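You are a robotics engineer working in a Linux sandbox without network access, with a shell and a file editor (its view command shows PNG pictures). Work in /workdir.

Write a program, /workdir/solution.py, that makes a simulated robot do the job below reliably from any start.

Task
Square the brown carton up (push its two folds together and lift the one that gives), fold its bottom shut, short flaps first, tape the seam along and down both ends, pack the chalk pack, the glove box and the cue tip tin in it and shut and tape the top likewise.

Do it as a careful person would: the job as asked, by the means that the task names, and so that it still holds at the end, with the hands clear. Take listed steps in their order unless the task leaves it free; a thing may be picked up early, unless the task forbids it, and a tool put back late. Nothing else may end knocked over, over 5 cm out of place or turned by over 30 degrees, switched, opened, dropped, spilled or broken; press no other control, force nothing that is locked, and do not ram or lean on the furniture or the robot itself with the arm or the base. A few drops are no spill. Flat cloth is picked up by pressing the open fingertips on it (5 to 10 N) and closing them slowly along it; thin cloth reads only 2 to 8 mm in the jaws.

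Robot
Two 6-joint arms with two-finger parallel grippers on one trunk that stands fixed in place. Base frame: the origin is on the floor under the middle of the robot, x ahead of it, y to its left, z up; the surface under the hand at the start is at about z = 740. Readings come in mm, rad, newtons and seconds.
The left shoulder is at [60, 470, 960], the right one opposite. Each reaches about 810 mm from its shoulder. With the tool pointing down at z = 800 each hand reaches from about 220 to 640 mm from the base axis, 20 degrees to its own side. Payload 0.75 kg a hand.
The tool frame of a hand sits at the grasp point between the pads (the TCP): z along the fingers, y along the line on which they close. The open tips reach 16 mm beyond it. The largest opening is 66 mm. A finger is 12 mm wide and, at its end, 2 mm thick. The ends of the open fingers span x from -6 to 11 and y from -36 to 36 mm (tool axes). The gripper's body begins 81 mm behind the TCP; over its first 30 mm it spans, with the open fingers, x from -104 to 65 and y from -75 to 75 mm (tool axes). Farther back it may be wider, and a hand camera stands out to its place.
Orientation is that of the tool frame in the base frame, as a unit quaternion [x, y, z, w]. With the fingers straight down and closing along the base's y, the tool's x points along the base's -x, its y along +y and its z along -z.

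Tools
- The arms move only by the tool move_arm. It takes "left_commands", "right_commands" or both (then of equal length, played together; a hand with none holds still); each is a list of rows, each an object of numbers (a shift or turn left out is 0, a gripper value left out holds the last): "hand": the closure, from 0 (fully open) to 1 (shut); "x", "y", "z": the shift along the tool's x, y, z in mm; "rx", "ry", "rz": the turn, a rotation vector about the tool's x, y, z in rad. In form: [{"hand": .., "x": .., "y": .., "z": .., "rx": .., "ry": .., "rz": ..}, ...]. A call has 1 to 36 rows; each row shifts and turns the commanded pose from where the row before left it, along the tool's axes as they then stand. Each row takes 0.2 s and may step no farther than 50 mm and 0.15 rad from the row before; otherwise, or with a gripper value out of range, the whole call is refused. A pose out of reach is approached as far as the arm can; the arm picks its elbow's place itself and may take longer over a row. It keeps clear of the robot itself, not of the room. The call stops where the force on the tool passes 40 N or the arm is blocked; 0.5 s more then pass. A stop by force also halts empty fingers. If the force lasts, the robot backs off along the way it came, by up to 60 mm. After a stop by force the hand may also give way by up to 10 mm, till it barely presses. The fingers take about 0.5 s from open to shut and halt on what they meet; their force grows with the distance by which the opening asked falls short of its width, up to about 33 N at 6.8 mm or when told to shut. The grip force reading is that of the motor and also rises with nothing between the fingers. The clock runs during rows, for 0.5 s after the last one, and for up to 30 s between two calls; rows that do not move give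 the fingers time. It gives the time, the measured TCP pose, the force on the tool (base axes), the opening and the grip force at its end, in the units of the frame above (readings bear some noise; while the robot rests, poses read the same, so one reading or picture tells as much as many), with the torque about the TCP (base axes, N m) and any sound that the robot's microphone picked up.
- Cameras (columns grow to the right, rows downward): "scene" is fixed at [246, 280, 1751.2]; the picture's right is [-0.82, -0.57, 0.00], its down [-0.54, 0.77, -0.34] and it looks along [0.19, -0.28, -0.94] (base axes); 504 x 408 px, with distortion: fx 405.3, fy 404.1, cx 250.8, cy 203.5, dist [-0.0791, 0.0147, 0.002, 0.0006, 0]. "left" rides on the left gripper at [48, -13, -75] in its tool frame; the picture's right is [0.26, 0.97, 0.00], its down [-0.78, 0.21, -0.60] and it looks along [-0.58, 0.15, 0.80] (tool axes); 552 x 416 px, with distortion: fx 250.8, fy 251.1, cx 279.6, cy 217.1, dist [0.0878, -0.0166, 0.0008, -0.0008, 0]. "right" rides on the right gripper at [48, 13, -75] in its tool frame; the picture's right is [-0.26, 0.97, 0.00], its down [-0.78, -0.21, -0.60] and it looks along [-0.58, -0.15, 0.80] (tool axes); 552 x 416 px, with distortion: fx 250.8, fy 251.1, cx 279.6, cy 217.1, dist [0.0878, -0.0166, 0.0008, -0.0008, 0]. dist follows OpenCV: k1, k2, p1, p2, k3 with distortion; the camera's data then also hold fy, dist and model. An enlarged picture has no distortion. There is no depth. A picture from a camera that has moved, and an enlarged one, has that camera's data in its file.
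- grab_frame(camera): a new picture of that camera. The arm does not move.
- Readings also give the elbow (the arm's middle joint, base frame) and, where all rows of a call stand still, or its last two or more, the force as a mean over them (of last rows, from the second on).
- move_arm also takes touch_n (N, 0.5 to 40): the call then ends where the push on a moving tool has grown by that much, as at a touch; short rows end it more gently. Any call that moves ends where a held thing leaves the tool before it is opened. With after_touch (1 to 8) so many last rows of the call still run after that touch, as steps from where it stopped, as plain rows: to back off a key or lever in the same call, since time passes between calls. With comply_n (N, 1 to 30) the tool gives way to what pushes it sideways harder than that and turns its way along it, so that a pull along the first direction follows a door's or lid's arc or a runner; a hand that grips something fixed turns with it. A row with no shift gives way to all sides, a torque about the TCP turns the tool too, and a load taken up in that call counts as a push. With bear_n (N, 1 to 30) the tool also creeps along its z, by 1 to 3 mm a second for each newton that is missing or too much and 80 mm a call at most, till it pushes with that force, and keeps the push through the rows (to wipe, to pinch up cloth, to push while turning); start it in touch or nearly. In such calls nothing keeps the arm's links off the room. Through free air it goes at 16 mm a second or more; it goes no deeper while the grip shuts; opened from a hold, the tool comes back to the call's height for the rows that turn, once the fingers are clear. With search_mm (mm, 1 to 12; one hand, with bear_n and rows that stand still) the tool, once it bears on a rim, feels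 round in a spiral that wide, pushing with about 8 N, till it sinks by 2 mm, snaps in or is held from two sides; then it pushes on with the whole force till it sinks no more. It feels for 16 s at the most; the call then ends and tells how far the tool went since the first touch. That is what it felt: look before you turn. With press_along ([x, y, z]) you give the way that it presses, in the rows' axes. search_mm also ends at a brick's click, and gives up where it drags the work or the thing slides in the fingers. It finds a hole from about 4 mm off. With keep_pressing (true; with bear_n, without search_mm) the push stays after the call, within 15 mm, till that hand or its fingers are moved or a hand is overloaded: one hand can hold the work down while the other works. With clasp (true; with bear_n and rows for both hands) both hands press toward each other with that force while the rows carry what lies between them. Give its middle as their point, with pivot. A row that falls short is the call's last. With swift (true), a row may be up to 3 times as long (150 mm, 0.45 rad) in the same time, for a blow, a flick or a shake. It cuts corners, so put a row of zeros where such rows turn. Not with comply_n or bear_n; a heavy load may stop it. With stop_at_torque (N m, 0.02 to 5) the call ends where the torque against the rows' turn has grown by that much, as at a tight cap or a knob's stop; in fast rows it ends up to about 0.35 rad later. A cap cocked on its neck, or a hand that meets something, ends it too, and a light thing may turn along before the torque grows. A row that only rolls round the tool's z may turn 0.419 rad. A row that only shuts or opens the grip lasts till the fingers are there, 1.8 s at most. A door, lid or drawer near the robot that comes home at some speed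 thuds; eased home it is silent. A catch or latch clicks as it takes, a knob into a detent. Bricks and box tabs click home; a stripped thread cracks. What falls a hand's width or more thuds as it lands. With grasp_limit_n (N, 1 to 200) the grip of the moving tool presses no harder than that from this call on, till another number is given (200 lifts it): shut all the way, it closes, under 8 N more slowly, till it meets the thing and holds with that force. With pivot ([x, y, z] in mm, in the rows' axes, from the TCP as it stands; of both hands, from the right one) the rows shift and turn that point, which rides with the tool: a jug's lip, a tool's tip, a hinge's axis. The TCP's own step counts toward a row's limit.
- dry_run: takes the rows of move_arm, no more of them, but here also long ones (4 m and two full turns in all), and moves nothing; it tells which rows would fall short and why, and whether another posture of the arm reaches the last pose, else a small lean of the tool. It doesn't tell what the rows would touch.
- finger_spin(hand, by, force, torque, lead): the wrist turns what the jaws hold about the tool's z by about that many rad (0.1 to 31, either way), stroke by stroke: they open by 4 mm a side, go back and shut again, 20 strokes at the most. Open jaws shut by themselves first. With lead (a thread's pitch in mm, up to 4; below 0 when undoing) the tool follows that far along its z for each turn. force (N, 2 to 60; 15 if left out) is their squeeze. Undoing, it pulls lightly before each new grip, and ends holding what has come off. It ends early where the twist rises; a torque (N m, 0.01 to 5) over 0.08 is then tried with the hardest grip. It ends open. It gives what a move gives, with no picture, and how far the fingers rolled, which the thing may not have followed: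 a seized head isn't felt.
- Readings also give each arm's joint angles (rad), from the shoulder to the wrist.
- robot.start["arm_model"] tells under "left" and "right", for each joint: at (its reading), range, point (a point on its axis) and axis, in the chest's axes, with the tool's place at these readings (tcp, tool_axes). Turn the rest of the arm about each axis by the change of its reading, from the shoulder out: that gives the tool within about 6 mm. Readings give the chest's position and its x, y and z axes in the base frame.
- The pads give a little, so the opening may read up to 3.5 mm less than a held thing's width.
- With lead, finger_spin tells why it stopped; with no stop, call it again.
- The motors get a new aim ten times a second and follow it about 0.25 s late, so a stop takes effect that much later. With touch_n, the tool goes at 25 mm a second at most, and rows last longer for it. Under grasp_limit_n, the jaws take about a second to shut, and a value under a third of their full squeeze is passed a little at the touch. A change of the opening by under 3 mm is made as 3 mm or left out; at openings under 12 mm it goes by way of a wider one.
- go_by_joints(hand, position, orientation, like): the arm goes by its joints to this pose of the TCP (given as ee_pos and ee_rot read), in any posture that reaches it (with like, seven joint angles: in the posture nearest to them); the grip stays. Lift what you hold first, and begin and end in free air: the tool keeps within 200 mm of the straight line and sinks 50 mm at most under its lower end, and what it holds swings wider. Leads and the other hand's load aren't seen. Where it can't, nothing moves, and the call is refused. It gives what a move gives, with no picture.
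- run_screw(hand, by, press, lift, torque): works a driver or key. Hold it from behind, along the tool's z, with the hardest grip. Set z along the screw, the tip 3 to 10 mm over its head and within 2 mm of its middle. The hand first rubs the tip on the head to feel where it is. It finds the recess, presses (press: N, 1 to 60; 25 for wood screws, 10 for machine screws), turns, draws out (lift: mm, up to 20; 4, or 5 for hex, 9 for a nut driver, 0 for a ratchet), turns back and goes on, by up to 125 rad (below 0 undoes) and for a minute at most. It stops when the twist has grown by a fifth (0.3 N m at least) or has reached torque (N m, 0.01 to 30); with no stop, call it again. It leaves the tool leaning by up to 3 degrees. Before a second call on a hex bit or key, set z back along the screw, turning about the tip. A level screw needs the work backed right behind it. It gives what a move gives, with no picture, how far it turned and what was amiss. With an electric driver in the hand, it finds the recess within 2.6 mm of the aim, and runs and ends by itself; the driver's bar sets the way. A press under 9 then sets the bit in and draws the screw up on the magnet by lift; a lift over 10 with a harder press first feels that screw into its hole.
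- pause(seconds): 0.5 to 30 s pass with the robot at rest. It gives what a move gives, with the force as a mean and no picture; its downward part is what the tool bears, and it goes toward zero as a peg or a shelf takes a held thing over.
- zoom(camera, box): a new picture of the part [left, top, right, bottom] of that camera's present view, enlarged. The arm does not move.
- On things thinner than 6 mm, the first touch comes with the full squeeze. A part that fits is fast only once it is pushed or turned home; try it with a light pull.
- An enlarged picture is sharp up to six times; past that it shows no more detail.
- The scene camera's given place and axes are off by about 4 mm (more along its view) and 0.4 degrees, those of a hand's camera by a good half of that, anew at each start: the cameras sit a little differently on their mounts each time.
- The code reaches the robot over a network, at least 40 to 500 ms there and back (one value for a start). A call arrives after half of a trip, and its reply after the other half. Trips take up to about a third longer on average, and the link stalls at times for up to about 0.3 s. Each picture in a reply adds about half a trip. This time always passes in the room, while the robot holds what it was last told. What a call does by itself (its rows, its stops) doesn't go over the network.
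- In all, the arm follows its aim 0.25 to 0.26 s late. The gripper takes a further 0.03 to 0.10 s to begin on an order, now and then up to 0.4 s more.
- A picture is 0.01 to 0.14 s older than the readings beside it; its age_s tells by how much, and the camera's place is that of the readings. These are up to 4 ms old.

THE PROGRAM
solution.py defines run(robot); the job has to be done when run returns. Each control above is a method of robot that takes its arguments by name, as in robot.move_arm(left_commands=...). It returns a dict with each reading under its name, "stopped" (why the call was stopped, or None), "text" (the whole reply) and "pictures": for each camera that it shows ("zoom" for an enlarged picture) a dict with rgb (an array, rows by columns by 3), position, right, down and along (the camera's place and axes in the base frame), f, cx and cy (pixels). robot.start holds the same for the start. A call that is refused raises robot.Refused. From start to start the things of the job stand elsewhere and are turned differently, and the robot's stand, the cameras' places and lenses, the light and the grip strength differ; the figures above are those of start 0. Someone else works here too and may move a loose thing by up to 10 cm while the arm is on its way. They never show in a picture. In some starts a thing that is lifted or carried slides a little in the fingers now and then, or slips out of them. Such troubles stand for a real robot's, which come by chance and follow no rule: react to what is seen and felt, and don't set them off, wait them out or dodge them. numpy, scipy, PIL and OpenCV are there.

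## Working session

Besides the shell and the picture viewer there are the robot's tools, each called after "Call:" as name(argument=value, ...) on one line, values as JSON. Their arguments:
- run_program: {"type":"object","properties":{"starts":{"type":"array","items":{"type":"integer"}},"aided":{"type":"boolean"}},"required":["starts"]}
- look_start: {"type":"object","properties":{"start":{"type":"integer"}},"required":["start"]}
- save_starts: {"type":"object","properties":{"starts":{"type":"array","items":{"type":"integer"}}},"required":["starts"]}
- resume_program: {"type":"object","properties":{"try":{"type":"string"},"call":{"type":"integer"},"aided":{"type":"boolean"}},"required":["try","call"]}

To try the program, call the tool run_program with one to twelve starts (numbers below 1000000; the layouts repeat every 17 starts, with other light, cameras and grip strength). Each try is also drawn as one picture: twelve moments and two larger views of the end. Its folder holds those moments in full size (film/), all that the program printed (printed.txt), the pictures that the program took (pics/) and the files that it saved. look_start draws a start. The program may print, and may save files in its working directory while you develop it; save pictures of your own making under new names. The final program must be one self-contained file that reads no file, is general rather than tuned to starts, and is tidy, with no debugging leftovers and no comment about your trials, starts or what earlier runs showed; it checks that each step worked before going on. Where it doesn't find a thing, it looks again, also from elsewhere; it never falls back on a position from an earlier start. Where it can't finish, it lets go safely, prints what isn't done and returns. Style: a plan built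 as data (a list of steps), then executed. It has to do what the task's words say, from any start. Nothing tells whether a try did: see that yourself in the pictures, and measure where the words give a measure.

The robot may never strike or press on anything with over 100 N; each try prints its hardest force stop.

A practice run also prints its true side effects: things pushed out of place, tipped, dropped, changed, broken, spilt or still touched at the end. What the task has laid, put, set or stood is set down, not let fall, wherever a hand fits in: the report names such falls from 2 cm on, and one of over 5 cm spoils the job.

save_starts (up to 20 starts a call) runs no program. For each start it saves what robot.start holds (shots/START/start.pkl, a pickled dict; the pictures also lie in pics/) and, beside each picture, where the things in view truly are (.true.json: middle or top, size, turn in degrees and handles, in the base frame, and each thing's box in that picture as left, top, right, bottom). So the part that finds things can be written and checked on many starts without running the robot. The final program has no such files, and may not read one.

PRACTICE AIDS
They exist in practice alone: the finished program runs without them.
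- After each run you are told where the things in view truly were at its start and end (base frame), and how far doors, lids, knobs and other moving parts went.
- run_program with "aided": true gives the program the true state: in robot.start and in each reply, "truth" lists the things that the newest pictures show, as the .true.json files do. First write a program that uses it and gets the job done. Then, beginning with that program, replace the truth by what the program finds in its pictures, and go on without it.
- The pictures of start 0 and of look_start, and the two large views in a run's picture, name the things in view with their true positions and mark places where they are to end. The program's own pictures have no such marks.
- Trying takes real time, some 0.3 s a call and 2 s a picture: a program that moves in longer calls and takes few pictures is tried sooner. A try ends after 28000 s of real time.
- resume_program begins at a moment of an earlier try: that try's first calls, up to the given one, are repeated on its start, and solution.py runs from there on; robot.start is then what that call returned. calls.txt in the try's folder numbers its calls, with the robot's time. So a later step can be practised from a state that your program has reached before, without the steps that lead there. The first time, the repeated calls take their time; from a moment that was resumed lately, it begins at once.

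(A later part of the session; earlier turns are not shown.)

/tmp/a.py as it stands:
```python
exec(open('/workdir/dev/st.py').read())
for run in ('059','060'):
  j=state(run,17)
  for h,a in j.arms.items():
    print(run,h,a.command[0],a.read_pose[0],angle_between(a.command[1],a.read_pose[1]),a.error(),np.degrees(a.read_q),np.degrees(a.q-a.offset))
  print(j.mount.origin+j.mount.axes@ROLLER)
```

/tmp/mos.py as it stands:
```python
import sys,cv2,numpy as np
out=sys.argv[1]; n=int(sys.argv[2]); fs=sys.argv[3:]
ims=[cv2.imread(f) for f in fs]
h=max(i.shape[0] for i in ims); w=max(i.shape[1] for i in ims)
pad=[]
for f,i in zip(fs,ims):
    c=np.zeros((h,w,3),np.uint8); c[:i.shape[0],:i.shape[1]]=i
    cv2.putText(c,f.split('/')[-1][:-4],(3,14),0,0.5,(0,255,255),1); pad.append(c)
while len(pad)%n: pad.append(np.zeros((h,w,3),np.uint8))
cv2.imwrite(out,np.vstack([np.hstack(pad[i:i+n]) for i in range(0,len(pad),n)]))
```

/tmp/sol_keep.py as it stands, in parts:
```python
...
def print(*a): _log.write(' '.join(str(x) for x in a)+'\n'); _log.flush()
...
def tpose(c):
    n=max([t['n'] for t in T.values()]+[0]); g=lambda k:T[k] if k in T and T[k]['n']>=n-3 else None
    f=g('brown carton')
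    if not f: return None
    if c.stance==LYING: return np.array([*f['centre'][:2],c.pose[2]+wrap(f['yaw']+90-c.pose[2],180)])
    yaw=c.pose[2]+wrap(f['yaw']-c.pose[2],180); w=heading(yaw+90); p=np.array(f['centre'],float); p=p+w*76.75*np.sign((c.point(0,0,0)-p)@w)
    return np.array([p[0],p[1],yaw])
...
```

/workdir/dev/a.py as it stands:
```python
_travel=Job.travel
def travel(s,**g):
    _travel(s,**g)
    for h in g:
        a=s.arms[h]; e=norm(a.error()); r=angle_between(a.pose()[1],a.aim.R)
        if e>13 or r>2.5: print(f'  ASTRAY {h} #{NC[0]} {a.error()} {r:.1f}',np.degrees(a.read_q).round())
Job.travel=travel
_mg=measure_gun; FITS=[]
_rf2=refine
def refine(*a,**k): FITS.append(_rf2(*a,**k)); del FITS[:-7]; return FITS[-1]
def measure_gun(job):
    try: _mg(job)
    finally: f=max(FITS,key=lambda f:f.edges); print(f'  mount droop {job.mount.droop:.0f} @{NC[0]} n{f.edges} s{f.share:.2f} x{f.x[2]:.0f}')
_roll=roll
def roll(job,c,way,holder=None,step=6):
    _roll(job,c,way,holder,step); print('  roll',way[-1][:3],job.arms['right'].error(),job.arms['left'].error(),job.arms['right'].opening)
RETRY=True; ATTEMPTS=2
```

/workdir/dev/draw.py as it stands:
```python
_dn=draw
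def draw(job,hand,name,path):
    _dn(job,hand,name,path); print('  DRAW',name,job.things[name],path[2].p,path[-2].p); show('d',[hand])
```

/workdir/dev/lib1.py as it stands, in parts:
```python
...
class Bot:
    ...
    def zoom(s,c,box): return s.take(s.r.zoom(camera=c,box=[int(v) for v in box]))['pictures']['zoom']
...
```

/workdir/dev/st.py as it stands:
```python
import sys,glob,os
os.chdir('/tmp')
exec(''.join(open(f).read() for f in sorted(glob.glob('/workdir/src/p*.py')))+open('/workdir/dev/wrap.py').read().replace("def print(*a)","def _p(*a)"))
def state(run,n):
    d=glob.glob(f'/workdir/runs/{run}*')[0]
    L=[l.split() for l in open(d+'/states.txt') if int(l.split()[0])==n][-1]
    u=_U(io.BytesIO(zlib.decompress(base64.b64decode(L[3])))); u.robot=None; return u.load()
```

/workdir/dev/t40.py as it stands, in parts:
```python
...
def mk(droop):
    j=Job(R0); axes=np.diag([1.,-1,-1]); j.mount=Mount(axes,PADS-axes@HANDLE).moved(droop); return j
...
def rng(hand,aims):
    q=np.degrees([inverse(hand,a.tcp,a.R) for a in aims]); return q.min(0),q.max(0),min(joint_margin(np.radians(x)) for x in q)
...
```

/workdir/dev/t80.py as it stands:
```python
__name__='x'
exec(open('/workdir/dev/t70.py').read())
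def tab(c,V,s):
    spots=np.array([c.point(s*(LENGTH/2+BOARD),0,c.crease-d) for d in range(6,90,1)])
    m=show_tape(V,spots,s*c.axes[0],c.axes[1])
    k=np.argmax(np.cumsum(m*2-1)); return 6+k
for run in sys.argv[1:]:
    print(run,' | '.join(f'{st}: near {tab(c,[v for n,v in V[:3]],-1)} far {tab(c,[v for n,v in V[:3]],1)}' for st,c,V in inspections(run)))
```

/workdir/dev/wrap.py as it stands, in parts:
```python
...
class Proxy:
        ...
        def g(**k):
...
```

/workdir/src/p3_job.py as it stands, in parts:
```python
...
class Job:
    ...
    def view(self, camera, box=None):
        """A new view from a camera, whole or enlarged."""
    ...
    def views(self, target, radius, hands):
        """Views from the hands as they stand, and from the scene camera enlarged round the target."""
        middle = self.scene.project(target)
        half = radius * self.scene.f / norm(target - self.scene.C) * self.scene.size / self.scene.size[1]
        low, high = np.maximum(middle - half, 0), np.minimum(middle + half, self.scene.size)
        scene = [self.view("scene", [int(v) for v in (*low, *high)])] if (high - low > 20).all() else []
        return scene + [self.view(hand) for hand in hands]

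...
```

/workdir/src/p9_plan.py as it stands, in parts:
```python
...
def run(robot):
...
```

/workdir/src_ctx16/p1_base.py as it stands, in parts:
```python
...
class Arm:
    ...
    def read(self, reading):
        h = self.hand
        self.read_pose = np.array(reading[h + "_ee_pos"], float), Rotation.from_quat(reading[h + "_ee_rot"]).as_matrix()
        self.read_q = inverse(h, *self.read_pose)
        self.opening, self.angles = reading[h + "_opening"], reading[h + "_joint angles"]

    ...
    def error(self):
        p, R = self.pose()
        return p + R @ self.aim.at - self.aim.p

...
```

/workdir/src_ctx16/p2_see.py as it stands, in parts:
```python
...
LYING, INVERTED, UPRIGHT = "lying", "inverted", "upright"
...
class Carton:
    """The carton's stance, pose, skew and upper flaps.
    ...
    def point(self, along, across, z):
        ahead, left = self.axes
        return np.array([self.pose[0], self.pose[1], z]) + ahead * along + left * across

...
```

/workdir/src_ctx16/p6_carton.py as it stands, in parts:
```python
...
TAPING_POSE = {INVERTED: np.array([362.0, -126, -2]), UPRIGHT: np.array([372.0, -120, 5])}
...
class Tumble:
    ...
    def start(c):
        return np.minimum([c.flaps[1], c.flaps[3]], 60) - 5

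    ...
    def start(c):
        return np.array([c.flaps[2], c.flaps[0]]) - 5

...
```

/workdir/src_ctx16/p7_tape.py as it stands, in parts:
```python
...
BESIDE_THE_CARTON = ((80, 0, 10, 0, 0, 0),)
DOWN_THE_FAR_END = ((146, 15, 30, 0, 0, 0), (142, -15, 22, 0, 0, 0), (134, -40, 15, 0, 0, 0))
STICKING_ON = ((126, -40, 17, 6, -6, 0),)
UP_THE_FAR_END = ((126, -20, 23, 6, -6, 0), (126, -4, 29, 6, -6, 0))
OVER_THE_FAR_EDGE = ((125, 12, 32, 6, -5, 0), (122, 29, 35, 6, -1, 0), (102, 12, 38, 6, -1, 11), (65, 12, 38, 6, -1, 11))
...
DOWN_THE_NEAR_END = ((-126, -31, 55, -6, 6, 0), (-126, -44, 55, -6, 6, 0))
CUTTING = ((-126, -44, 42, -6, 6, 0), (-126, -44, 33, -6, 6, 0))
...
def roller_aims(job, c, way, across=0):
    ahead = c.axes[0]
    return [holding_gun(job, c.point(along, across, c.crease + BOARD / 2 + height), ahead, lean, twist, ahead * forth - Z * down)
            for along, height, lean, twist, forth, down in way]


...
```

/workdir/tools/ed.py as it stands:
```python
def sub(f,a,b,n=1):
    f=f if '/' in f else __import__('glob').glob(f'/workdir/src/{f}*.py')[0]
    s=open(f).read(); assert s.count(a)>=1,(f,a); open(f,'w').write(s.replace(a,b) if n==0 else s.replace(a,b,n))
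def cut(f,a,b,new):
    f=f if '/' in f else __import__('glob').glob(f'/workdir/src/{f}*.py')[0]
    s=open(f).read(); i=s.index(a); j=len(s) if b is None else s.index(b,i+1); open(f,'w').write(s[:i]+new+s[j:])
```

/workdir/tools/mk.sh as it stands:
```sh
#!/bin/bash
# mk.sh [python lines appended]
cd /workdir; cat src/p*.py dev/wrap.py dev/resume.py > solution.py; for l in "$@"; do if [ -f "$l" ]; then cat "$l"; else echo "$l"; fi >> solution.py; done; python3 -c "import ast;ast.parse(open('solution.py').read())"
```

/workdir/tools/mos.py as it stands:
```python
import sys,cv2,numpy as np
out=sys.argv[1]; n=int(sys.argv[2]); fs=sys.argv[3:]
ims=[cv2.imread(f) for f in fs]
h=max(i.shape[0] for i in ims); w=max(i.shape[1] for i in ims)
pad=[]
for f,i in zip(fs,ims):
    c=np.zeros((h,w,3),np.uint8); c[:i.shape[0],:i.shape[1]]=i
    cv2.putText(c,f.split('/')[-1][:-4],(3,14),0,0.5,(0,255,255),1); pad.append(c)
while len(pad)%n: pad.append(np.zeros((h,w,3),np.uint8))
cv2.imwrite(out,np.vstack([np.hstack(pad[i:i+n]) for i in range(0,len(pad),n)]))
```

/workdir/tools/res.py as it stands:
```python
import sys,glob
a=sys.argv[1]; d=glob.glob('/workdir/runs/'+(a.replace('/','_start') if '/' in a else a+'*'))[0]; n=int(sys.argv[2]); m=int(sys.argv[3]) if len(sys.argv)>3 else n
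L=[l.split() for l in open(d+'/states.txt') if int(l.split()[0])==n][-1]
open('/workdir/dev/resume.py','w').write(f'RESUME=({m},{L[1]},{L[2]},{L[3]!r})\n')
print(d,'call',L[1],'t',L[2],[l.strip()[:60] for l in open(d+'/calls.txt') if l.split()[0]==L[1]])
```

```bash
cd /workdir; ls pics | head -30; python3 - <<'E'
import glob,json,cv2,numpy as np
# rank hand pictures of a few runs by how much leaflet (bright, low saturation) they show
L=[]
for f in glob.glob('runs/100_start8[3-6]/pics/*_[lr]*.png'):
    im=cv2.imread(f); g=im.astype(int); m=(g.min(2)>150)&(g.max(2)-g.min(2)<30)&(g[...,2]>g[...,0]+4)
    L.append((m.mean(),f))
L.sort(reverse=True); print(L[:8])
import subprocess; subprocess.run(['python3','tools/mos.py','/tmp/m.png','3']+[f for _,f in L[:12:2]])
E
```

```text
[(np.float64(0.17844638377926422), 'runs/100_start83/pics/000_right.png'), (np.float64(0.14638203734671126), 'runs/100_start83/pics/155_right.png'), (np.float64(0.1346545777591973), 'runs/100_start83/pics/184_right.png'), (np.float64(0.12682030379041248), 'runs/100_start83/pics/340_right.png'), (np.float64(0.12123310340022296), 'runs/100_start83/pics/196_right.png'), (np.float64(0.11220997073578595), 'runs/100_start83/pics/322_right.png'), (np.float64(0.10733695652173914), 'runs/100_start83/pics/067_right.png'), (np.float64(0.10669680183946488), 'runs/100_start84/pics/327_right.png')]
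```

View /tmp/m.png

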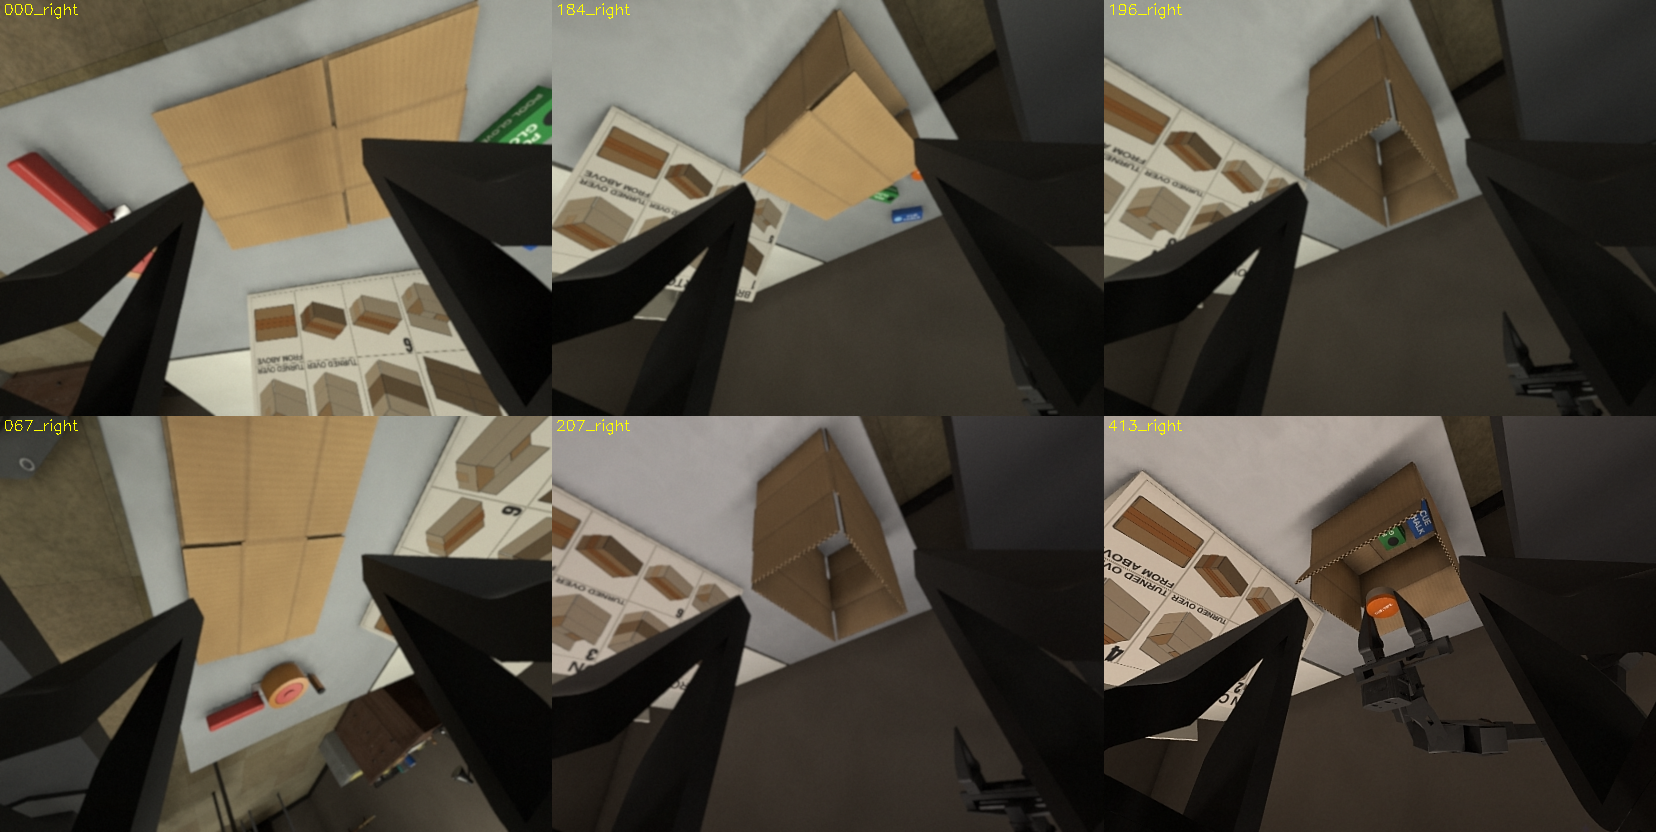

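```bash
cd /workdir; cat > solution.py <<'E'
import cv2, numpy as np
def run(robot):
    t=[t for t in robot.start['truth'] if t['name']=='leaflet']
    print(t)
    p=robot.start['pictures']['scene']; c=np.array(t[0]['centre']); d=c-np.array(p['position'])
    u=p['cx']+p['f']*(d@p['right'])/(d@p['along']); v=p['cy']+p['f']*(d@p['down'])/(d@p['along'])
    for i,(du,dv) in enumerate(((0,0),(-40,30),(45,-25),(0,50),(60,15))):
        w=110 if i==0 else 50
        robot.zoom(camera='scene',box=[int(max(0,u+du-w)),int(max(0,v+dv-w*.8)),int(min(504,u+du+w)),int(min(408,v+dv+w*.8))])
E
```

```text
(no output)
```

Call:
run_program(starts=[92], aided=true)

```text
start 92: the program ran to its end; ended at 1 s after 5 calls; force stops 0; side effects: none; picture: runs/101_start92/film.png
truly, at the start (base frame, mm): brown carton middle [344.0, -6.0, 742.0], turned -88.0 degrees; chalk pack middle [431.0, 296.0, 753.0], turned -161.0 degrees; brown carton inside top [300.0, -8.0, 818.0], turned -88.0 degrees; glove box middle [658.0, 181.0, 756.0], turned 106.0 degrees; cue tip tin middle [549.0, -10.0, 752.0], turned -177.0 degrees; brown carton back wall middle [350.0, -156.0, 751.0], turned to 178.0 degrees (shut 90.0, open 0.0); brown carton back bottom flap middle [261.0, -159.0, 751.0], turned to 0.0 degrees (shut 90.0, open 0.0); brown carton back top flap middle [439.0, -152.0, 751.0], turned to 0.0 degrees (shut 90.0, open 0.0); brown carton left wall middle [343.0, 29.0, 748.0], turned to 2.0 degrees (shut 90.0, open 0.0); brown carton front bottom flap middle [256.0, -9.0, 742.0], turned to 0.0 degrees (shut 90.0, open 0.0); brown carton front top flap middle [433.0, -2.0, 742.0], turned to 0.0 degrees (shut 90.0, open 0.0); brown carton left bottom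 flap middle [258.0, 26.0, 748.0], turned to 0.0 degrees (shut 90.0, open 0.0); brown carton left top flap middle [428.0, 33.0, 748.0], turned to 0.0 degrees (shut 90.0, open 0.0); red tape gun middle [437.0, -422.0, 769.0], turned 0.0 degrees; leaflet middle [770.0, -132.0, 873.0], turned -80.0 degrees
truly, at the end (base frame, mm): brown carton middle [344.0, -6.0, 742.0], turned -88.0 degrees; chalk pack middle [431.0, 296.0, 753.0], turned -161.0 degrees; brown carton inside top [300.0, -8.0, 818.0], turned -88.0 degrees; glove box middle [658.0, 181.0, 756.0], turned 106.0 degrees; cue tip tin middle [549.0, -10.0, 752.0], turned -177.0 degrees; brown carton back wall middle [350.0, -156.0, 751.0], turned to 178.0 degrees (shut 90.0, open 0.0); brown carton back bottom flap middle [261.0, -159.0, 751.0], turned to 0.0 degrees (shut 90.0, open 0.0); brown carton back top flap middle [439.0, -152.0, 751.0], turned to 0.0 degrees (shut 90.0, open 0.0); brown carton left wall middle [343.0, 29.0, 748.0], turned to 2.0 degrees (shut 90.0, open 0.0); brown carton front bottom flap middle [256.0, -9.0, 742.0], turned to 0.0 degrees (shut 90.0, open 0.0); brown carton front top flap middle [433.0, -2.0, 742.0], turned to 0.0 degrees (shut 90.0, open 0.0); brown carton left bottom flap middle [258.0, 26.0, 748.0], turned to 0.0 degrees (shut 90.0, open 0.0); brown carton left top flap middle [428.0, 33.0, 748.0], turned to 0.0 degrees (shut 90.0, open 0.0); red tape gun middle [437.0, -422.0, 769.0], turned 0.0 degrees; leaflet middle [770.0, -132.0, 873.0], turned -80.0 degrees
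truly, parts that move: brown carton back wall turns from 90 (shut) to 0 (open) degrees: 178 at the start, 178 to 178 on the way, 178 at the end; brown carton back bottom flap turns from 90 (shut) to 0 (open) degrees: 0 at the start, 0 to 0 on the way, 0 at the end; brown carton back top flap turns from 90 (shut) to 0 (open) degrees: 0 at the start, 0 to 0 on the way, 0 at the end; brown carton left wall turns from 90 (shut) to 0 (open) degrees: 2 at the start, 2 to 2 on the way, 2 at the end; brown carton front bottom flap turns from 90 (shut) to 0 (open) degrees: 0 at the start, 0 to 0 on the way, 0 at the end; brown carton front top flap turns from 90 (shut) to 0 (open) degrees: 0 at the start, 0 to 0 on the way, 0 at the end; brown carton left bottom flap turns from 90 (shut) to 0 (open) degrees: 0 at the start, 0 to 0 on the way, 0 at the end; brown carton left top flap turns from 90 (shut) to 0 (open) degrees: 0 at the start, 0 to 0 on the way, 0 at the end
[{'name': 'leaflet', 'centre': [770.0, -132.0, 873.0], 'size': [420.0, 193.0, 265.0], 'yaw': -80.0, 'tilt': 0, 'foot_top_z': [740.0, 1005.0]}]
```

```bash
cd /workdir; tools/mk.sh dev/a.py dev/draw.py "ATTEMPTS=3"; python3 tools/mos.py /tmp/m.png 3 runs/101_start92/pics/*zoom.png
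```

```text
(no output)
```

View /tmp/m.png

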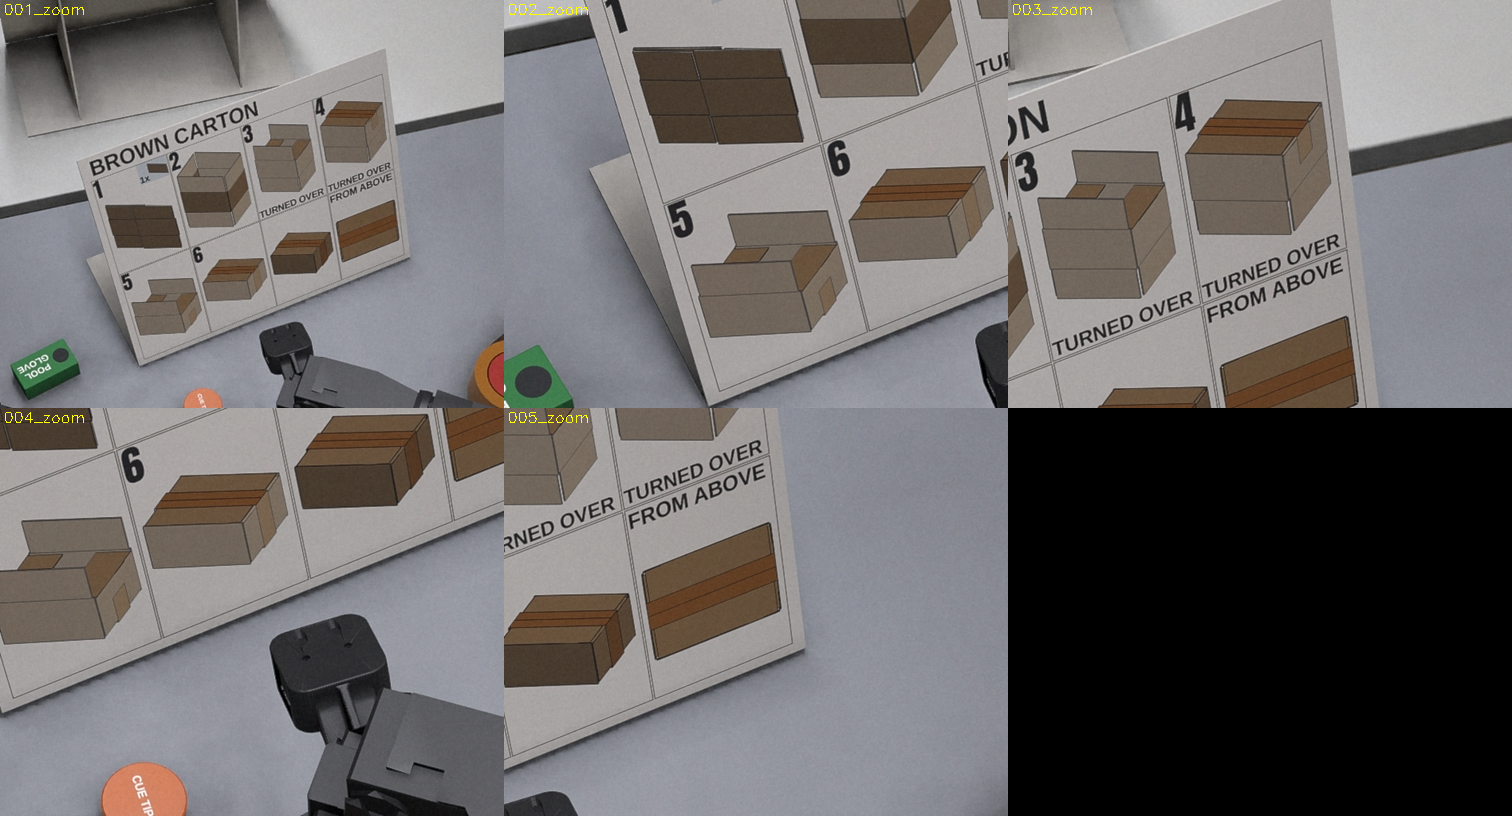

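```bash
cd /workdir; cat dev/t40.py | head -40; grep -n "TAPE_ROLL\|def gun_handle\|^GUN\|^HANDLE" -A2 src/p2_see.py | head -50; grep -h "roll (134\|roll (65" runs/100_start*/log.txt runs/099_start*/log.txt | paste - - | cut -c1-200 | head -50
```

```text
exec(''.join(open(f).read() for f in sorted(__import__('glob').glob('/workdir/src/p*.py'))))
np.set_printoptions(precision=0,suppress=True,linewidth=200)
import itertools,pickle
class R0: start=pickle.load(open('/workdir/shots/0/start.pkl','rb'))
def mk(droop):
    j=Job(R0); axes=np.diag([1.,-1,-1]); j.mount=Mount(axes,PADS-axes@HANDLE).moved(droop); return j
WAY=DOWN_THE_FAR_END+STICKING_ON+UP_THE_FAR_END+OVER_THE_FAR_EDGE+ALONG_THE_SEAM+ROUND_THE_NEAR_EDGE+DOWN_THE_NEAR_END+CUTTING+CLEAR_OF_THE_END
def rng(hand,aims):
    q=np.degrees([inverse(hand,a.tcp,a.R) for a in aims]); return q.min(0),q.max(0),min(joint_margin(np.radians(x)) for x in q)
def lefts(c): return [straddle(c,85),straddle(c,0),straddle(c,50).but(c.axes[1]*90),steadier(c,70).but(c.axes[1]*70),steadier(c,15),steadier(c,0)]
def lf(c): return [long_flap_tips(c,a,60,o) for a,o in ((-35,50),(-5,50),(-35,0),(0,0),(50,0),(92,0))]
if __name__=='__main__':
  j=mk(80)
  for pose in ((423,-438,-12),(434,-463,5),(483,-450,1),(450,-455,19),(449,-411,-9),(548,-497,-10),(582,-480,0),(582,-470,12),(423,-470,0),(423,-411,20),(423,-510,-20),(582,-510,-20)):
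    for S in (HOISTING,LAYING_DOWN):
      a=handle_path(j,np.array(pose,float),S); r=rng('right',a); print(pose,round(np.degrees(np.arctan2(a[0].R[1,0],a[0].R[0,0]))-pose[2]),round(j.arms['right'].ease(a),1),r[0][2],r[0][4],end=' | ')
    print()
  for D in ((63,82),):
    J=[mk(d) for d in D]
    for st in (INVERTED,UPRIGHT):
      R=[]
      for pose in itertools.product((325,340,355,370,385),(-140,-125,-110,-95,-80),(-5,0,5,10,15)):
        if st==UPRIGHT and pose[0]<360: continue
        c=Carton(st,np.array(pose,float))
        r=rng('right',[a for j in J for a in roller_aims(j,c,WAY)]); l=rng('left',lefts(c)); f=min(rng(h,[x[h] for x in lf(c)])[2] for h in SIDE)
        R.append((min(r[2],l[2],f),pose,round(r[2]),round(l[2]),round(f),r[0],r[1],l[0][2]))
      for x in sorted(R,key=lambda x:-x[0])[:7]: print(D,st,*x[1:])
128:GUN_MIDDLE = 28.5
129:HANDLE = np.array([-76.0, -17, GUN_MIDDLE])
130-UPTURNED_SAG = 9.0
131-ROLL_MIDDLE, ROLL_RADIUS = np.array([36, 9, GUN_MIDDLE]), 53.5
132:TAPE_ROLL = drum(ROLL_MIDDLE, ROLL_RADIUS, 48)
133-
134-
135:def gun_handle(length):
136-    """So much of the rounded handle as lies next to the roll."""
137-    middle = (-24 - length / 2, -17, GUN_MIDDLE)
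--
161:GUN, UPTURNED_GUN, GUN_ON_EDGE = "tape gun", "upturned tape gun", "tape gun on edge"
162-KINDS = {
163-    CHALK: Kind(BLUE, Boxes.of(block((0, 0, 13), (96, 49, 26))), (96, 49, 26), 180),
--
166:    GUN: Kind(WARM, Boxes.of(TAPE_ROLL + gun_handle(129)), (307, 125, 58), 360),
167:    UPTURNED_GUN: Kind(WARM, upturned(TAPE_ROLL + gun_handle(129)), (307, 125, 58), 360),
168:    GUN_ON_EDGE: Kind(WARM, on_edge(TAPE_ROLL + gun_handle(129)), (280, 58, 160), 360),
169-}
170-# The tape roll's colour is too like the card's to search by, so the gun is sought by what shows of its red hub and handle.
  roll (134, -40, 15) [-1.3 -1.9 -1.6] [-1.8 -0.9 -3.6] 21.8	  roll (65, 12, 38) [-5.7 -2.1 -3.4] [-1.7 -0.6 -3.6] 22.7
  roll (134, -40, 15) [-0.  -0.4 -0.7] [-2.6  0.5 -3.6] 21.8	  roll (65, 12, 38) [-5.6 -4.8 -2.3] [-2.6  0.4 -3.7] 22.6
  roll (134, -40, 15) [-0.6  1.2 -1.4] [-0.9 -0.5 -1.9] 21.8	  roll (65, 12, 38) [-5.5 -2.3 -3. ] [-0.7 -0.7 -2.2] 22.9
  roll (134, -40, 15) [-0.9 -1.  -1.6] [ 0.  -1.  -2.3] 21.8	  roll (65, 12, 38) [-4.1 -2.6 -2.7] [-0.1 -0.9 -2.6] 22.7
  roll (134, -40, 15) [-1.  -1.7  0.1] [-2.9  0.1 -0.5] 21.8	  roll (65, 12, 38) [-5.2 -2.4 -0.9] [-2.7  0.6 -0.8] 22.2
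  roll (134, -40, 15) [-1.7 -2.6  1.1] [-3.2 -0.8 -1. ] 21.8	  roll (65, 12, 38) [-3.7 -3.4 -0.1] [-3.  -0.9 -1.2] 22.1
  roll (134, -40, 15) [-1.5 -1.  -4.1] [-3.   0.3 -3.2] 21.8	  roll (65, 12, 38) [-4.   0.7  0.9] [-2.4 -0.5 -3.4] 22.1
  roll (134, -40, 15) [-3.5 -0.3 -2.4] [-3.9 -0.4 -3.3] 21.8	  roll (65, 12, 38) [-3.9  1.9  1. ] [-3.8 -0.1 -3.5] 22.1
  roll (134, -40, 15) [ 0.1 -1.5 -4. ] [-3.4 -0.1 -2.5] 21.8	  roll (65, 12, 38) [-4.  -1.3 -3.1] [-3.2 -0.6 -2.8] 22.9
  roll (134, -40, 15) [-1.5  0.1 -2.3] [-1.7  0.6 -2.9] 21.8	  roll (65, 12, 38) [-3.  -0.1 -3.2] [-1.5  0.8 -3.4] 22.9
  roll (134, -40, 15) [-1.3 -1.6 -2.3] [-2.   0.4 -2. ] 21.8	  roll (65, 12, 38) [-5.5 -1.  -1. ] [-1.8  0.2 -2.1] 22.3
  roll (134, -40, 15) [-0.7  0.2 -5.1] [-2.9 -0.8 -2.3] 21.8	  roll (65, 12, 38) [-3.2 -3.1 -1.5] [-2.9 -0.8 -2.5] 22.5
  roll (134, -40, 15) [ 0.4 -0.2 -0.4] [-5.5 -0.5 -1.5] 21.8	  roll (65, 12, 38) [-2.8 -0.8  0.2] [-5.2 -0.6 -1.6] 22.1
  roll (134, -40, 15) [ 1.7 -0.1  0.7] [-4.4 -0.4 -2.2] 21.8	  roll (65, 12, 38) [-0.5  0.2  2.1] [-4.1 -0.3 -2.3] 22.0
  roll (134, -40, 15) [-1.1 -0.1 -1.4] [-4.6 -0.7 -0.5] 21.6	  roll (65, 12, 38) [-4.  -2.  -3.2] [-4.4 -1.5 -0.9] 22.7
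  roll (134, -40, 15) [-2.2  2.4 -0.6] [-4.6 -1.9 -1. ] 21.6	  roll (65, 12, 38) [-4.4 -1.6 -2.5] [-4.4 -1.9 -1.1] 22.7
  roll (134, -40, 15) [-0.7  0.8 -2.3] [-0.8  0.  -3.1] 21.6	  roll (65, 12, 38) [-4.  -1.5 -2.7] [-0.7  0.1 -3.2] 22.6
  roll (134, -40, 15) [ 0.   1.1 -4.6] [-1.9 -0.3 -3.2] 21.6	  roll (65, 12, 38) [-1.4  0.  -2.8] [-1.8 -0.2 -3.3] 22.6
  roll (134, -40, 15) [-1.1 -1.  -1.3] [-1.6 -0.6 -2.8] 21.6	  roll (65, 12, 38) [-4.3 -0.9  0.3] [-1.5 -0.9 -3. ] 22.3
  roll (134, -40, 15) [-1.   3.  -3.1] [-1.3 -2.8 -3.3] 21.6	  roll (65, 12, 38) [-2.6  1.6 -0.8] [-1.  -2.6 -3.4] 22.3
  roll (134, -40, 15) [-2.2 -0.7 -2.4] [-0.9 -1.6 -2.3] 21.6	  roll (65, 12, 38) [-1.9 -2.2  4. ] [-0.6 -1.2 -2.3] 23.0
  roll (134, -40, 15) [-3.1 -2.9 -0.9] [-2.5 -1.1 -2.3] 21.6	  roll (65, 12, 38) [-8.1 -2.5 -3.8] [-2.2 -1.5 -2.3] 22.7
  roll (134, -40, 15) [-1.4 -1.2 -1.1] [-2.3 -0.1 -2.4] 21.6	  roll (65, 12, 38) [-4.9 -3.4 -2.7] [-2.2 -0.1 -2.5] 22.4
  roll (134, -40, 15) [ 0.6 -0.8 -0.3] [-3.3  1.1 -2.6] 21.8	  roll (65, 12, 38) [-5.4 -1.1 -3.4] [-3.   1.4 -2.6] 22.9
  roll (134, -40, 15) [1.  0.9 0.1] [-3.2  0.4 -2.5] 21.8	  roll (65, 12, 38) [-4.2 -1.  -3.5] [-3.3  0.9 -3. ] 22.9
  roll (134, -40, 15) [-0.7 -1.5 -1.1] [-4.1 -1.1 -1.6] 21.6	  roll (65, 12, 38) [-3.1 -1.9 -2.4] [-4.1 -2.  -1.7] 22.4
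  roll (134, -40, 15) [ 0.4 -2.5 -0.1] [-6.8 -2.5 -1.4] 21.6	  roll (65, 12, 38) [-4.9 -3.3 -0.2] [-6.6 -2.4 -1.6] 22.2
  roll (134, -40, 15) [-0.5 -2.  -1.3] [-4.6 -1.7 -3.7] 21.7	  roll (65, 12, 38) [-2.1 -2.   0.6] [-4.5 -1.2 -3.8] 22.3
  roll (134, -40, 15) [-1.9 -0.4 -1. ] [-4.9 -1.5 -4. ] 21.7	  roll (65, 12, 38) [-2.  -3.   2.2] [-4.9 -1.3 -4. ] 22.0
  roll (134, -40, 15) [ 0.  -1.8 -0.7] [-0.8  0.6 -2.8] 21.7	  roll (65, 12, 38) [-3.8 -1.  -0.1] [-0.6  0.5 -2.9] 22.2
  roll (134, -40, 15) [-2.  -3.4 -3.7] [-5.  -1.4 -2.9] 21.7	  roll (65, 12, 38) [-3.2 -2.2 -0.8] [-4.9 -1.3 -3.1] 22.6
  roll (134, -40, 15) [-1.   0.6  0.6] [-4.8 -0.  -2.2] 21.8	  roll (65, 12, 38) [-3.1 -3.1  0.2] [-4.6 -0.1 -2.3] 22.3
  roll (134, -40, 15) [0.7 1.6 2.7] [-3.9 -0.9 -2.6] 21.8	  roll (65, 12, 38) [-1.8 -1.1  2.8] [-3.8 -0.7 -2.7] 21.8
  roll (134, -40, 15) [-1.4  2.  -2.7] [-2.1 -1.1 -2.8] 21.8	  roll (65, 12, 38) [-2.8 -0.3 -3.1] [-1.8 -0.6 -3. ] 22.8
  roll (134, -40, 15) [ 1.4  1.6 -1.2] [-4.  -0.2 -3.4] 21.8	  roll (65, 12, 38) [-0.5  0.9 -2.8] [-3.7 -0.1 -3.7] 23.0
  roll (134, -40, 15) [ 0.2  0.1 -3.7] [-2.8 -0.6 -2.2] 21.8	  roll (65, 12, 38) [-2.   0.5 -1.4] [-2.6 -0.7 -2.3] 22.6
  roll (134, -40, 15) [-0.9  0.3 -1.5] [-2.7 -1.2 -2.6] 21.8	  roll (65, 12, 38) [-0.2  0.4  0. ] [-2.5 -1.3 -2.7] 22.2
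  roll (134, -40, 15) [ 0.7 -0.4 -0.8] [-2.7  0.1 -2.9] 21.8	  roll (65, 12, 38) [-2.4 -0.3  0.9] [-2.5  0.6 -3. ] 22.2
  roll (134, -40, 15) [ 0.4 -0.1  0.5] [-2.4  0.9 -3. ] 21.8	  roll (65, 12, 38) [-0.4 -1.1  2.1] [-2.3  1.1 -3.2] 22.0
  roll (134, -40, 15) [-1.1  0.7 -1.9] [-4.4 -1.7 -2.2] 21.8	  roll (65, 12, 38) [-2.9 -1.3  0.5] [-4.1 -2.  -2.4] 22.1
  roll (134, -40, 15) [-0.  -0.   0.9] [-4.8 -2.5 -2.7] 21.8	  roll (65, 12, 38) [-0.9 -3.1  2.6] [-4.8 -2.4 -2.7] 21.9
  roll (134, -40, 15) [-0.4 -2.5 -3.8] [-2.2 -0.6 -3. ] 21.6	  roll (65, 12, 38) [-1.9 -3.5 -1.9] [-2.  -0.6 -3.3] 22.6
  roll (134, -40, 15) [ 0.1 -2.1 -3.3] [-1.4 -1.5 -3.5] 21.6	  roll (65, 12, 38) [-0.9 -2.3  0. ] [-1.4 -1.4 -3.4] 22.1
```

```bash
cd /workdir; cat > dev/t81.py <<'E'
__name__='x'
exec(open('/workdir/dev/t40.py').read())
for st in (INVERTED,UPRIGHT):
  for way in (((134,-40,15,0,0,0),(126,-40,17,6,-6,0)),((134,-54,15,0,0,0),(126,-54,17,6,-6,0)),((134,-54,12,0,0,0),(126,-54,14,6,-6,0)),OVER_THE_FAR_EDGE,DOWN_THE_FAR_END[:2],DOWN_THE_NEAR_END+CUTTING):
    R=[]
    for d in (70,78,88):
      j=mk(d); m=[]
      for dx,dy,dr in itertools.product((-12,0,12),(-12,0,12),(-5,5)):
        c=Carton(st,TAPING_POSE[st]+[dx,dy,dr]); a=roller_aims(j,c,way); m.append(rng('right',a))
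      w=min(m,key=lambda r:r[2]); R.append(f'{w[2]:.0f} q2 {w[0][2]:.0f} q4 {w[0][4]:.0f}-{w[1][4]:.0f}')
    print(st,way[0],R)
E
python3 dev/t81.py
```

```text
inverted (134, -40, 15, 0, 0, 0) ['25 q2 47 q4 84-87', '12 q2 34 q4 94-98', '-11 q2 11 q4 111-115']
inverted (134, -54, 15, 0, 0, 0) ['29 q2 51 q4 80-84', '18 q2 40 q4 90-93', '-11 q2 11 q4 110-113']
inverted (134, -54, 12, 0, 0, 0) ['18 q2 40 q4 87-91', '1 q2 23 q4 100-104', '-11 q2 11 q4 112-116']
inverted (125, 12, 32, 6, -5, 0) ['49 q2 71 q4 60-70', '41 q2 63 q4 74-81', '28 q2 50 q4 87-94']
inverted (146, 15, 30, 0, 0, 0) ['35 q2 57 q4 67-76', '26 q2 48 q4 76-84', '10 q2 32 q4 88-98']
inverted (-126, -31, 55, -6, 6, 0) ['35 q2 106 q4 77-91', '29 q2 99 q4 85-97', '20 q2 85 q4 96-106']
upright (134, -40, 15, 0, 0, 0) ['35 q2 57 q4 72-76', '27 q2 49 q4 79-83', '14 q2 36 q4 91-94']
upright (134, -54, 15, 0, 0, 0) ['38 q2 60 q4 70-73', '31 q2 53 q4 76-80', '19 q2 41 q4 87-91']
upright (134, -54, 12, 0, 0, 0) ['28 q2 50 q4 77-80', '19 q2 41 q4 84-88', '-0 q2 22 q4 99-102']
upright (125, 12, 32, 6, -5, 0) ['38 q2 87 q4 44-55', '46 q2 83 q4 52-61', '47 q2 69 q4 70-77']
upright (146, 15, 30, 0, 0, 0) ['45 q2 79 q4 51-60', '40 q2 62 q4 60-70', '31 q2 53 q4 71-80']
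upright (-126, -31, 55, -6, 6, 0) ['33 q2 135 q4 49-71', '39 q2 130 q4 59-77', '34 q2 105 q4 79-92']
```

```bash
cd /workdir; python3 - <<'E'
exec(open('tools/ed.py').read())
sub('p7','(134, -40, 15, 0, 0, 0))','(134, -54, 16, 0, 0, 0))')
sub('p7','STICKING_ON = ((126, -40, 17, 6, -6, 0),)','STICKING_ON = ((126, -54, 18, 6, -6, 0),)')
sub('p7','UP_THE_FAR_END = ((126, -20, 23','UP_THE_FAR_END = ((126, -40, 19, 6, -6, 0), (126, -20, 23')
E
cat > dev/split.py <<'E'
def roll(job,c,way,holder=None,step=6):
    if len(way)<6 or way[0][0]<0: return _roll(job,c,way,holder,step)
    for w in way:
        _roll(job,c,[w],holder,step); print('  roll',w[:3],job.arms['right'].error(),job.arms['left'].error(),job.arms['right'].opening,np.array(job.robot.last['right_ft_force']))
E
python3 tools/res.py 100/92 6; tools/mk.sh dev/a.py dev/split.py "LAST=8"
```

```text
/workdir/runs/100_start92 call 199 t 363.3 ['199 364.1 s grab_frame']
```

Call:
resume_program(try="100_start92", call=199, aided=true)

```text
start 92: the program ran to its end; ended at 615 s after 122 calls; force stops 0; side effects: none; picture: runs/102_start92/film.png
truly, at the start (base frame, mm): brown carton middle [344.0, -6.0, 742.0], turned -88.0 degrees; chalk pack middle [431.0, 296.0, 753.0], turned -161.0 degrees; brown carton inside top [300.0, -8.0, 818.0], turned -88.0 degrees; glove box middle [658.0, 181.0, 756.0], turned 106.0 degrees; cue tip tin middle [549.0, -10.0, 752.0], turned -177.0 degrees; brown carton back wall middle [350.0, -156.0, 751.0], turned to 178.0 degrees (shut 90.0, open 0.0); brown carton back bottom flap middle [261.0, -159.0, 751.0], turned to 0.0 degrees (shut 90.0, open 0.0); brown carton back top flap middle [439.0, -152.0, 751.0], turned to 0.0 degrees (shut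 90.0, open 0.0); brown carton left wall middle [343.0, 29.0, 748.0], turned to 2.0 degrees (shut 90.0, open 0.0); brown carton front bottom flap middle [256.0, -9.0, 742.0], turned to 0.0 degrees (shut 90.0, open 0.0); brown carton front top flap middle [433.0, -2.0, 742.0], turned to 0.0 degrees (shut 90.0, open 0.0); brown carton left bottom flap middle [258.0, 26.0, 748.0], turned to 0.0 degrees (shut 90.0, open 0.0); brown carton left top flap middle [428.0, 33.0, 748.0], turned to 0.0 degrees (shut 90.0, open 0.0); red tape gun middle [437.0, -422.0, 769.0], turned 0.0 degrees; leaflet middle [770.0, -132.0, 873.0], turned -80.0 degrees
truly, at the end (base frame, mm): brown carton middle [363.0, -193.0, 866.0], turned 1.0 degrees; chalk pack middle [431.0, 296.0, 753.0], turned -161.0 degrees; brown carton inside top [362.0, -117.0, 911.0], turned 1.0 degrees; glove box middle [519.0, 407.0, 756.0], turned 121.0 degrees; cue tip tin middle [520.0, 227.0, 752.0], turned 169.0 degrees; brown carton right bottom flap middle [439.0, -114.0, 913.0], turned to 90.2 degrees (shut 90.0, open 0.0); brown carton right wall middle [477.0, -115.0, 866.0], turned to 87.5 degrees (shut 90.0, open 0.0); brown carton left bottom flap middle [292.0, -119.0, 913.0], turned to 90.3 degrees (shut 90.0, open 0.0); brown carton left wall middle [254.0, -118.0, 866.0], turned to 87.5 degrees (shut 90.0, open 0.0); brown carton front bottom flap middle [363.0, -155.0, 917.0], turned to 90.3 degrees (shut 90.0, open 0.0); brown carton back bottom flap middle [368.0, -78.0, 917.0], turned to 90.3 degrees (shut 90.0, open 0.0); brown carton back wall middle [367.0, -40.0, 866.0], turned to 92.5 degrees (shut 90.0, open 0.0); brown carton right top flap middle [477.0, -115.0, 782.0], turned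 to -0.0 degrees (shut 90.0, open 0.0); brown carton left top flap middle [254.0, -118.0, 782.0], turned to 0.0 degrees (shut 90.0, open 0.0); leaflet middle [770.0, -132.0, 873.0], turned -80.0 degrees; brown carton front top flap middle [363.0, -193.0, 778.0], turned to 0.9 degrees (shut 90.0, open 0.0)
truly, parts that move: brown carton back wall turns from 90 (shut) to 0 (open) degrees: 178 at the start, 45 to 178 on the way, 92.5 at the end; brown carton back bottom flap turns from 90 (shut) to 0 (open) degrees: 0 at the start, 0 to 90.3 on the way, 90.3 at the end; brown carton back top flap turns from 90 (shut) to 0 (open) degrees: 0 at the start, -2.6 to 3.6 on the way, 1 at the end; brown carton left wall turns from 90 (shut) to 0 (open) degrees: 2 at the start, 2 to 135 on the way, 87.5 at the end; brown carton front bottom flap turns from 90 (shut) to 0 (open) degrees: 0 at the start, -1.7 to 90.3 on the way, 90.3 at the end; brown carton front top flap turns from 90 (shut) to 0 (open) degrees: 0 at the start, -1.9 to 5.1 on the way, 0.9 at the end; brown carton left bottom flap turns from 90 (shut) to 0 (open) degrees: 0 at the start, 0 to 149.9 on the way, 90.3 at the end; brown carton left top flap turns from 90 (shut) to 0 (open) degrees: 0 at the start, 0 to 0 on the way, 0 at the end
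```

```bash
cd /workdir; d=$(ls -d runs/* | tail -1); echo $d; cut -c1-150 $d/log.txt; python3 dev/t80.py $(basename $d | sed 's/_start/\//')
```

```text
runs/102_start92
== 6 tape the bottom t=364 #200
  carton #203 [ 361.2 -127.5   -2.5   91.5   56.5   88.    52.7   88. ] n295 s0.93 d1.3  err [ 2.5 -4.2 -0.5]  bB=53 fB=53 lB=89 rB=90 bW=93 lW=87
  tape gun #206 [ 433.3 -427.3    0.6] m1933 err [-3.7 -5.3  0.6] 
  tape gun #209 [ 433.2 -425.2    0.6] m1742 err [-3.8 -3.2  0.6] 
  mount droop 81 @218 n79 s0.95 x3
  carton #221 [ 357.9 -128.2   -2.4   91.6   51.7   88.    51.1   88. ] n164 s0.91 d0.8  err [-0.8 -4.9 -0.4]  bB=53 fB=53 lB=89 rB=90 bW=93 lW=87
  roll (126, -54, 18) [-2.   0.6 -4.1] [-1.7 -1.8 -2.1] 23.0 [ 9.7  1.3 -1.7]
  roll (126, -40, 19) [-3.8 -3.6 -9.1] [-1.8 -1.6 -2. ] 23.0 [ 9.4  1.1 -7. ]
  roll (126, -20, 23) [-5.2 -2.6 -9.4] [-1.7 -1.3 -2. ] 23.0 [14.4  6.5  1.5]
  SOUND heard 412.7 rip
  roll (126, -4, 29) [ -8.2  -0.4 -10. ] [-1.7 -1.2 -2. ] 23.0 [10.6  6.5  0.4]
  roll (125, 12, 32) [-8.8  2.  -6.9] [-1.6 -1.1 -2.2] 23.0 [9.3 5.8 1.9]
  roll (122, 29, 35) [-1.   2.2 -2.4] [-1.6 -0.9 -2.2] 21.9 [5.5 6.3 2.1]
  SOUND heard 417.9 rip
  roll (102, 12, 38) [-5.8  3.9  3.8] [-1.5 -0.8 -2.3] 23.0 [ 0.3 -0.2  5.5]
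  SOUND heard 420.0 rip
  roll (65, 12, 38) [-1.4 -3.   3.8] [-1.5 -0.8 -2.3] 23.0 [3.6 4.1 8.9]
  SOUND heard 432.2 rip, rip, rip
  SOUND heard 443.1 rip, rip, rip
  SOUND heard 447.0 snap
== 7 lay the tape gun down t=456 #240
  tape gun #248 [ 457.5 -434.7   -3.2] m2352 err [-1.5 -4.7 -0.2] 
== 8 check the bottom's tape t=477 #248
  carton #252 [ 362.8 -123.3   -1.    91.3   90.    90.    90.    90. ] n307 s0.85 d1.2  err [ 2.8 -3.1 -1. ]  bB=90 fB=90 lB=90 rB=90 bW=92 lW=88 rW=
  carton #268 [ 363.  -124.    -1.    91.4   90.    90.    90.    90. ] n325 s0.84 d1.2  err [ 3.  -3.7 -1. ]  bB=90 fB=90 lB=90 rB=90 bW=92 lW=88 rW=
  tape gun #271 [ 457.1 -435.6   -2.7] m2267 err [-1.9 -5.6  0.3] 
  tape gun #274 [ 455.8 -434.3   -2.7] m1821 err [-3.2 -4.3  0.3] 
  mount droop 81 @283 n79 s0.95 x2
  carton #286 [ 360.  -124.1   -1.2   91.4   90.    90.    90.    90. ] n125 s0.84 d1.0  err [ 0.  -3.8 -1.2]  bB=90 fB=90 lB=90 rB=90 bt=2 bW=92 lW=8
  roll (126, -54, 18) [ 0.8 -1.  -0.5] [-1.4 -1.1 -2.2] 23.0 [  2.3  -3.4 -10.1]
  roll (126, -40, 19) [-0.6 -4.3 -7.4] [-1.4 -1.1 -2.2] 23.0 [ 9.2  1.  -7. ]
  SOUND heard 540.4 rip
  roll (126, -20, 23) [-2.2 -4.1 -8.6] [-1.4 -1.1 -2.2] 23.0 [15.4  7.7  0.5]
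  SOUND heard 542.0 rip
  roll (126, -4, 29) [-1.6 -3.5 -8. ] [-1.4 -1.2 -2.2] 23.0 [13.6  6.4  0.5]
  SOUND heard 543.4 rip
  roll (125, 12, 32) [-15.6   8.6  -4.5] [-1.2 -1.1 -2.3] 22.7 [5.2 6.2 2.9]
  roll (122, 29, 35) [-7.2  1.4 -8.2] [-1.3 -0.9 -2.4] 21.9 [5.8 7.1 1.1]
  SOUND heard 546.9 rip
  roll (102, 12, 38) [-9.2  1.5  0.2] [-1.1 -0.8 -2.4] 22.4 [2.2 2.3 8.7]
  SOUND heard 549.0 rip
  roll (65, 12, 38) [-7.8 -2.  -4. ] [-1.3 -0.8 -2.4] 22.7 [3.5 4.4 6.5]
  SOUND heard 561.3 rip, rip, rip, rip
  SOUND heard 572.1 rip, rip
  SOUND heard 576.0 snap
  tape gun #313 [ 442.8 -433.7   -2.6] m2075 err [-2.2 -5.7  0.4] 
  carton #317 [ 365.2 -120.6    0.2   91.6   90.    90.    90.    90. ] n269 s0.84 d1.2  err [ 3.5 -4.3 -0.8]  bB=90 fB=90 lB=90 rB=90 bW=92 lW=88 rW=
== end t=614 #321
102/92 8: near 67 far 20
```

```bash
cd /workdir; cat > dev/split.py <<'E'
def roll(job,c,way,holder=None,step=6):
    if len(way)<6 or way[0][0]<0: return _roll(job,c,way,holder,step)
    job.view('right')
    for w in way:
        _roll(job,c,[w],holder,step); print('  roll',NC[0],w[:3],job.arms['right'].error(),job.arms['left'].error(),job.arms['right'].opening,np.array(job.robot.last['right_ft_force']))
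        job.views(c.point(115,0,c.crease),110,['right']); g=T['red tape gun']; print('     ',g['n'],g['centre'],g['yaw'],g['tilt'],g['size'],tpose(c),T['brown carton']['tilt'])
    raise KeyError
E
tools/mk.sh dev/a.py dev/split.py "LAST=6"
```

```text
(no output)
```

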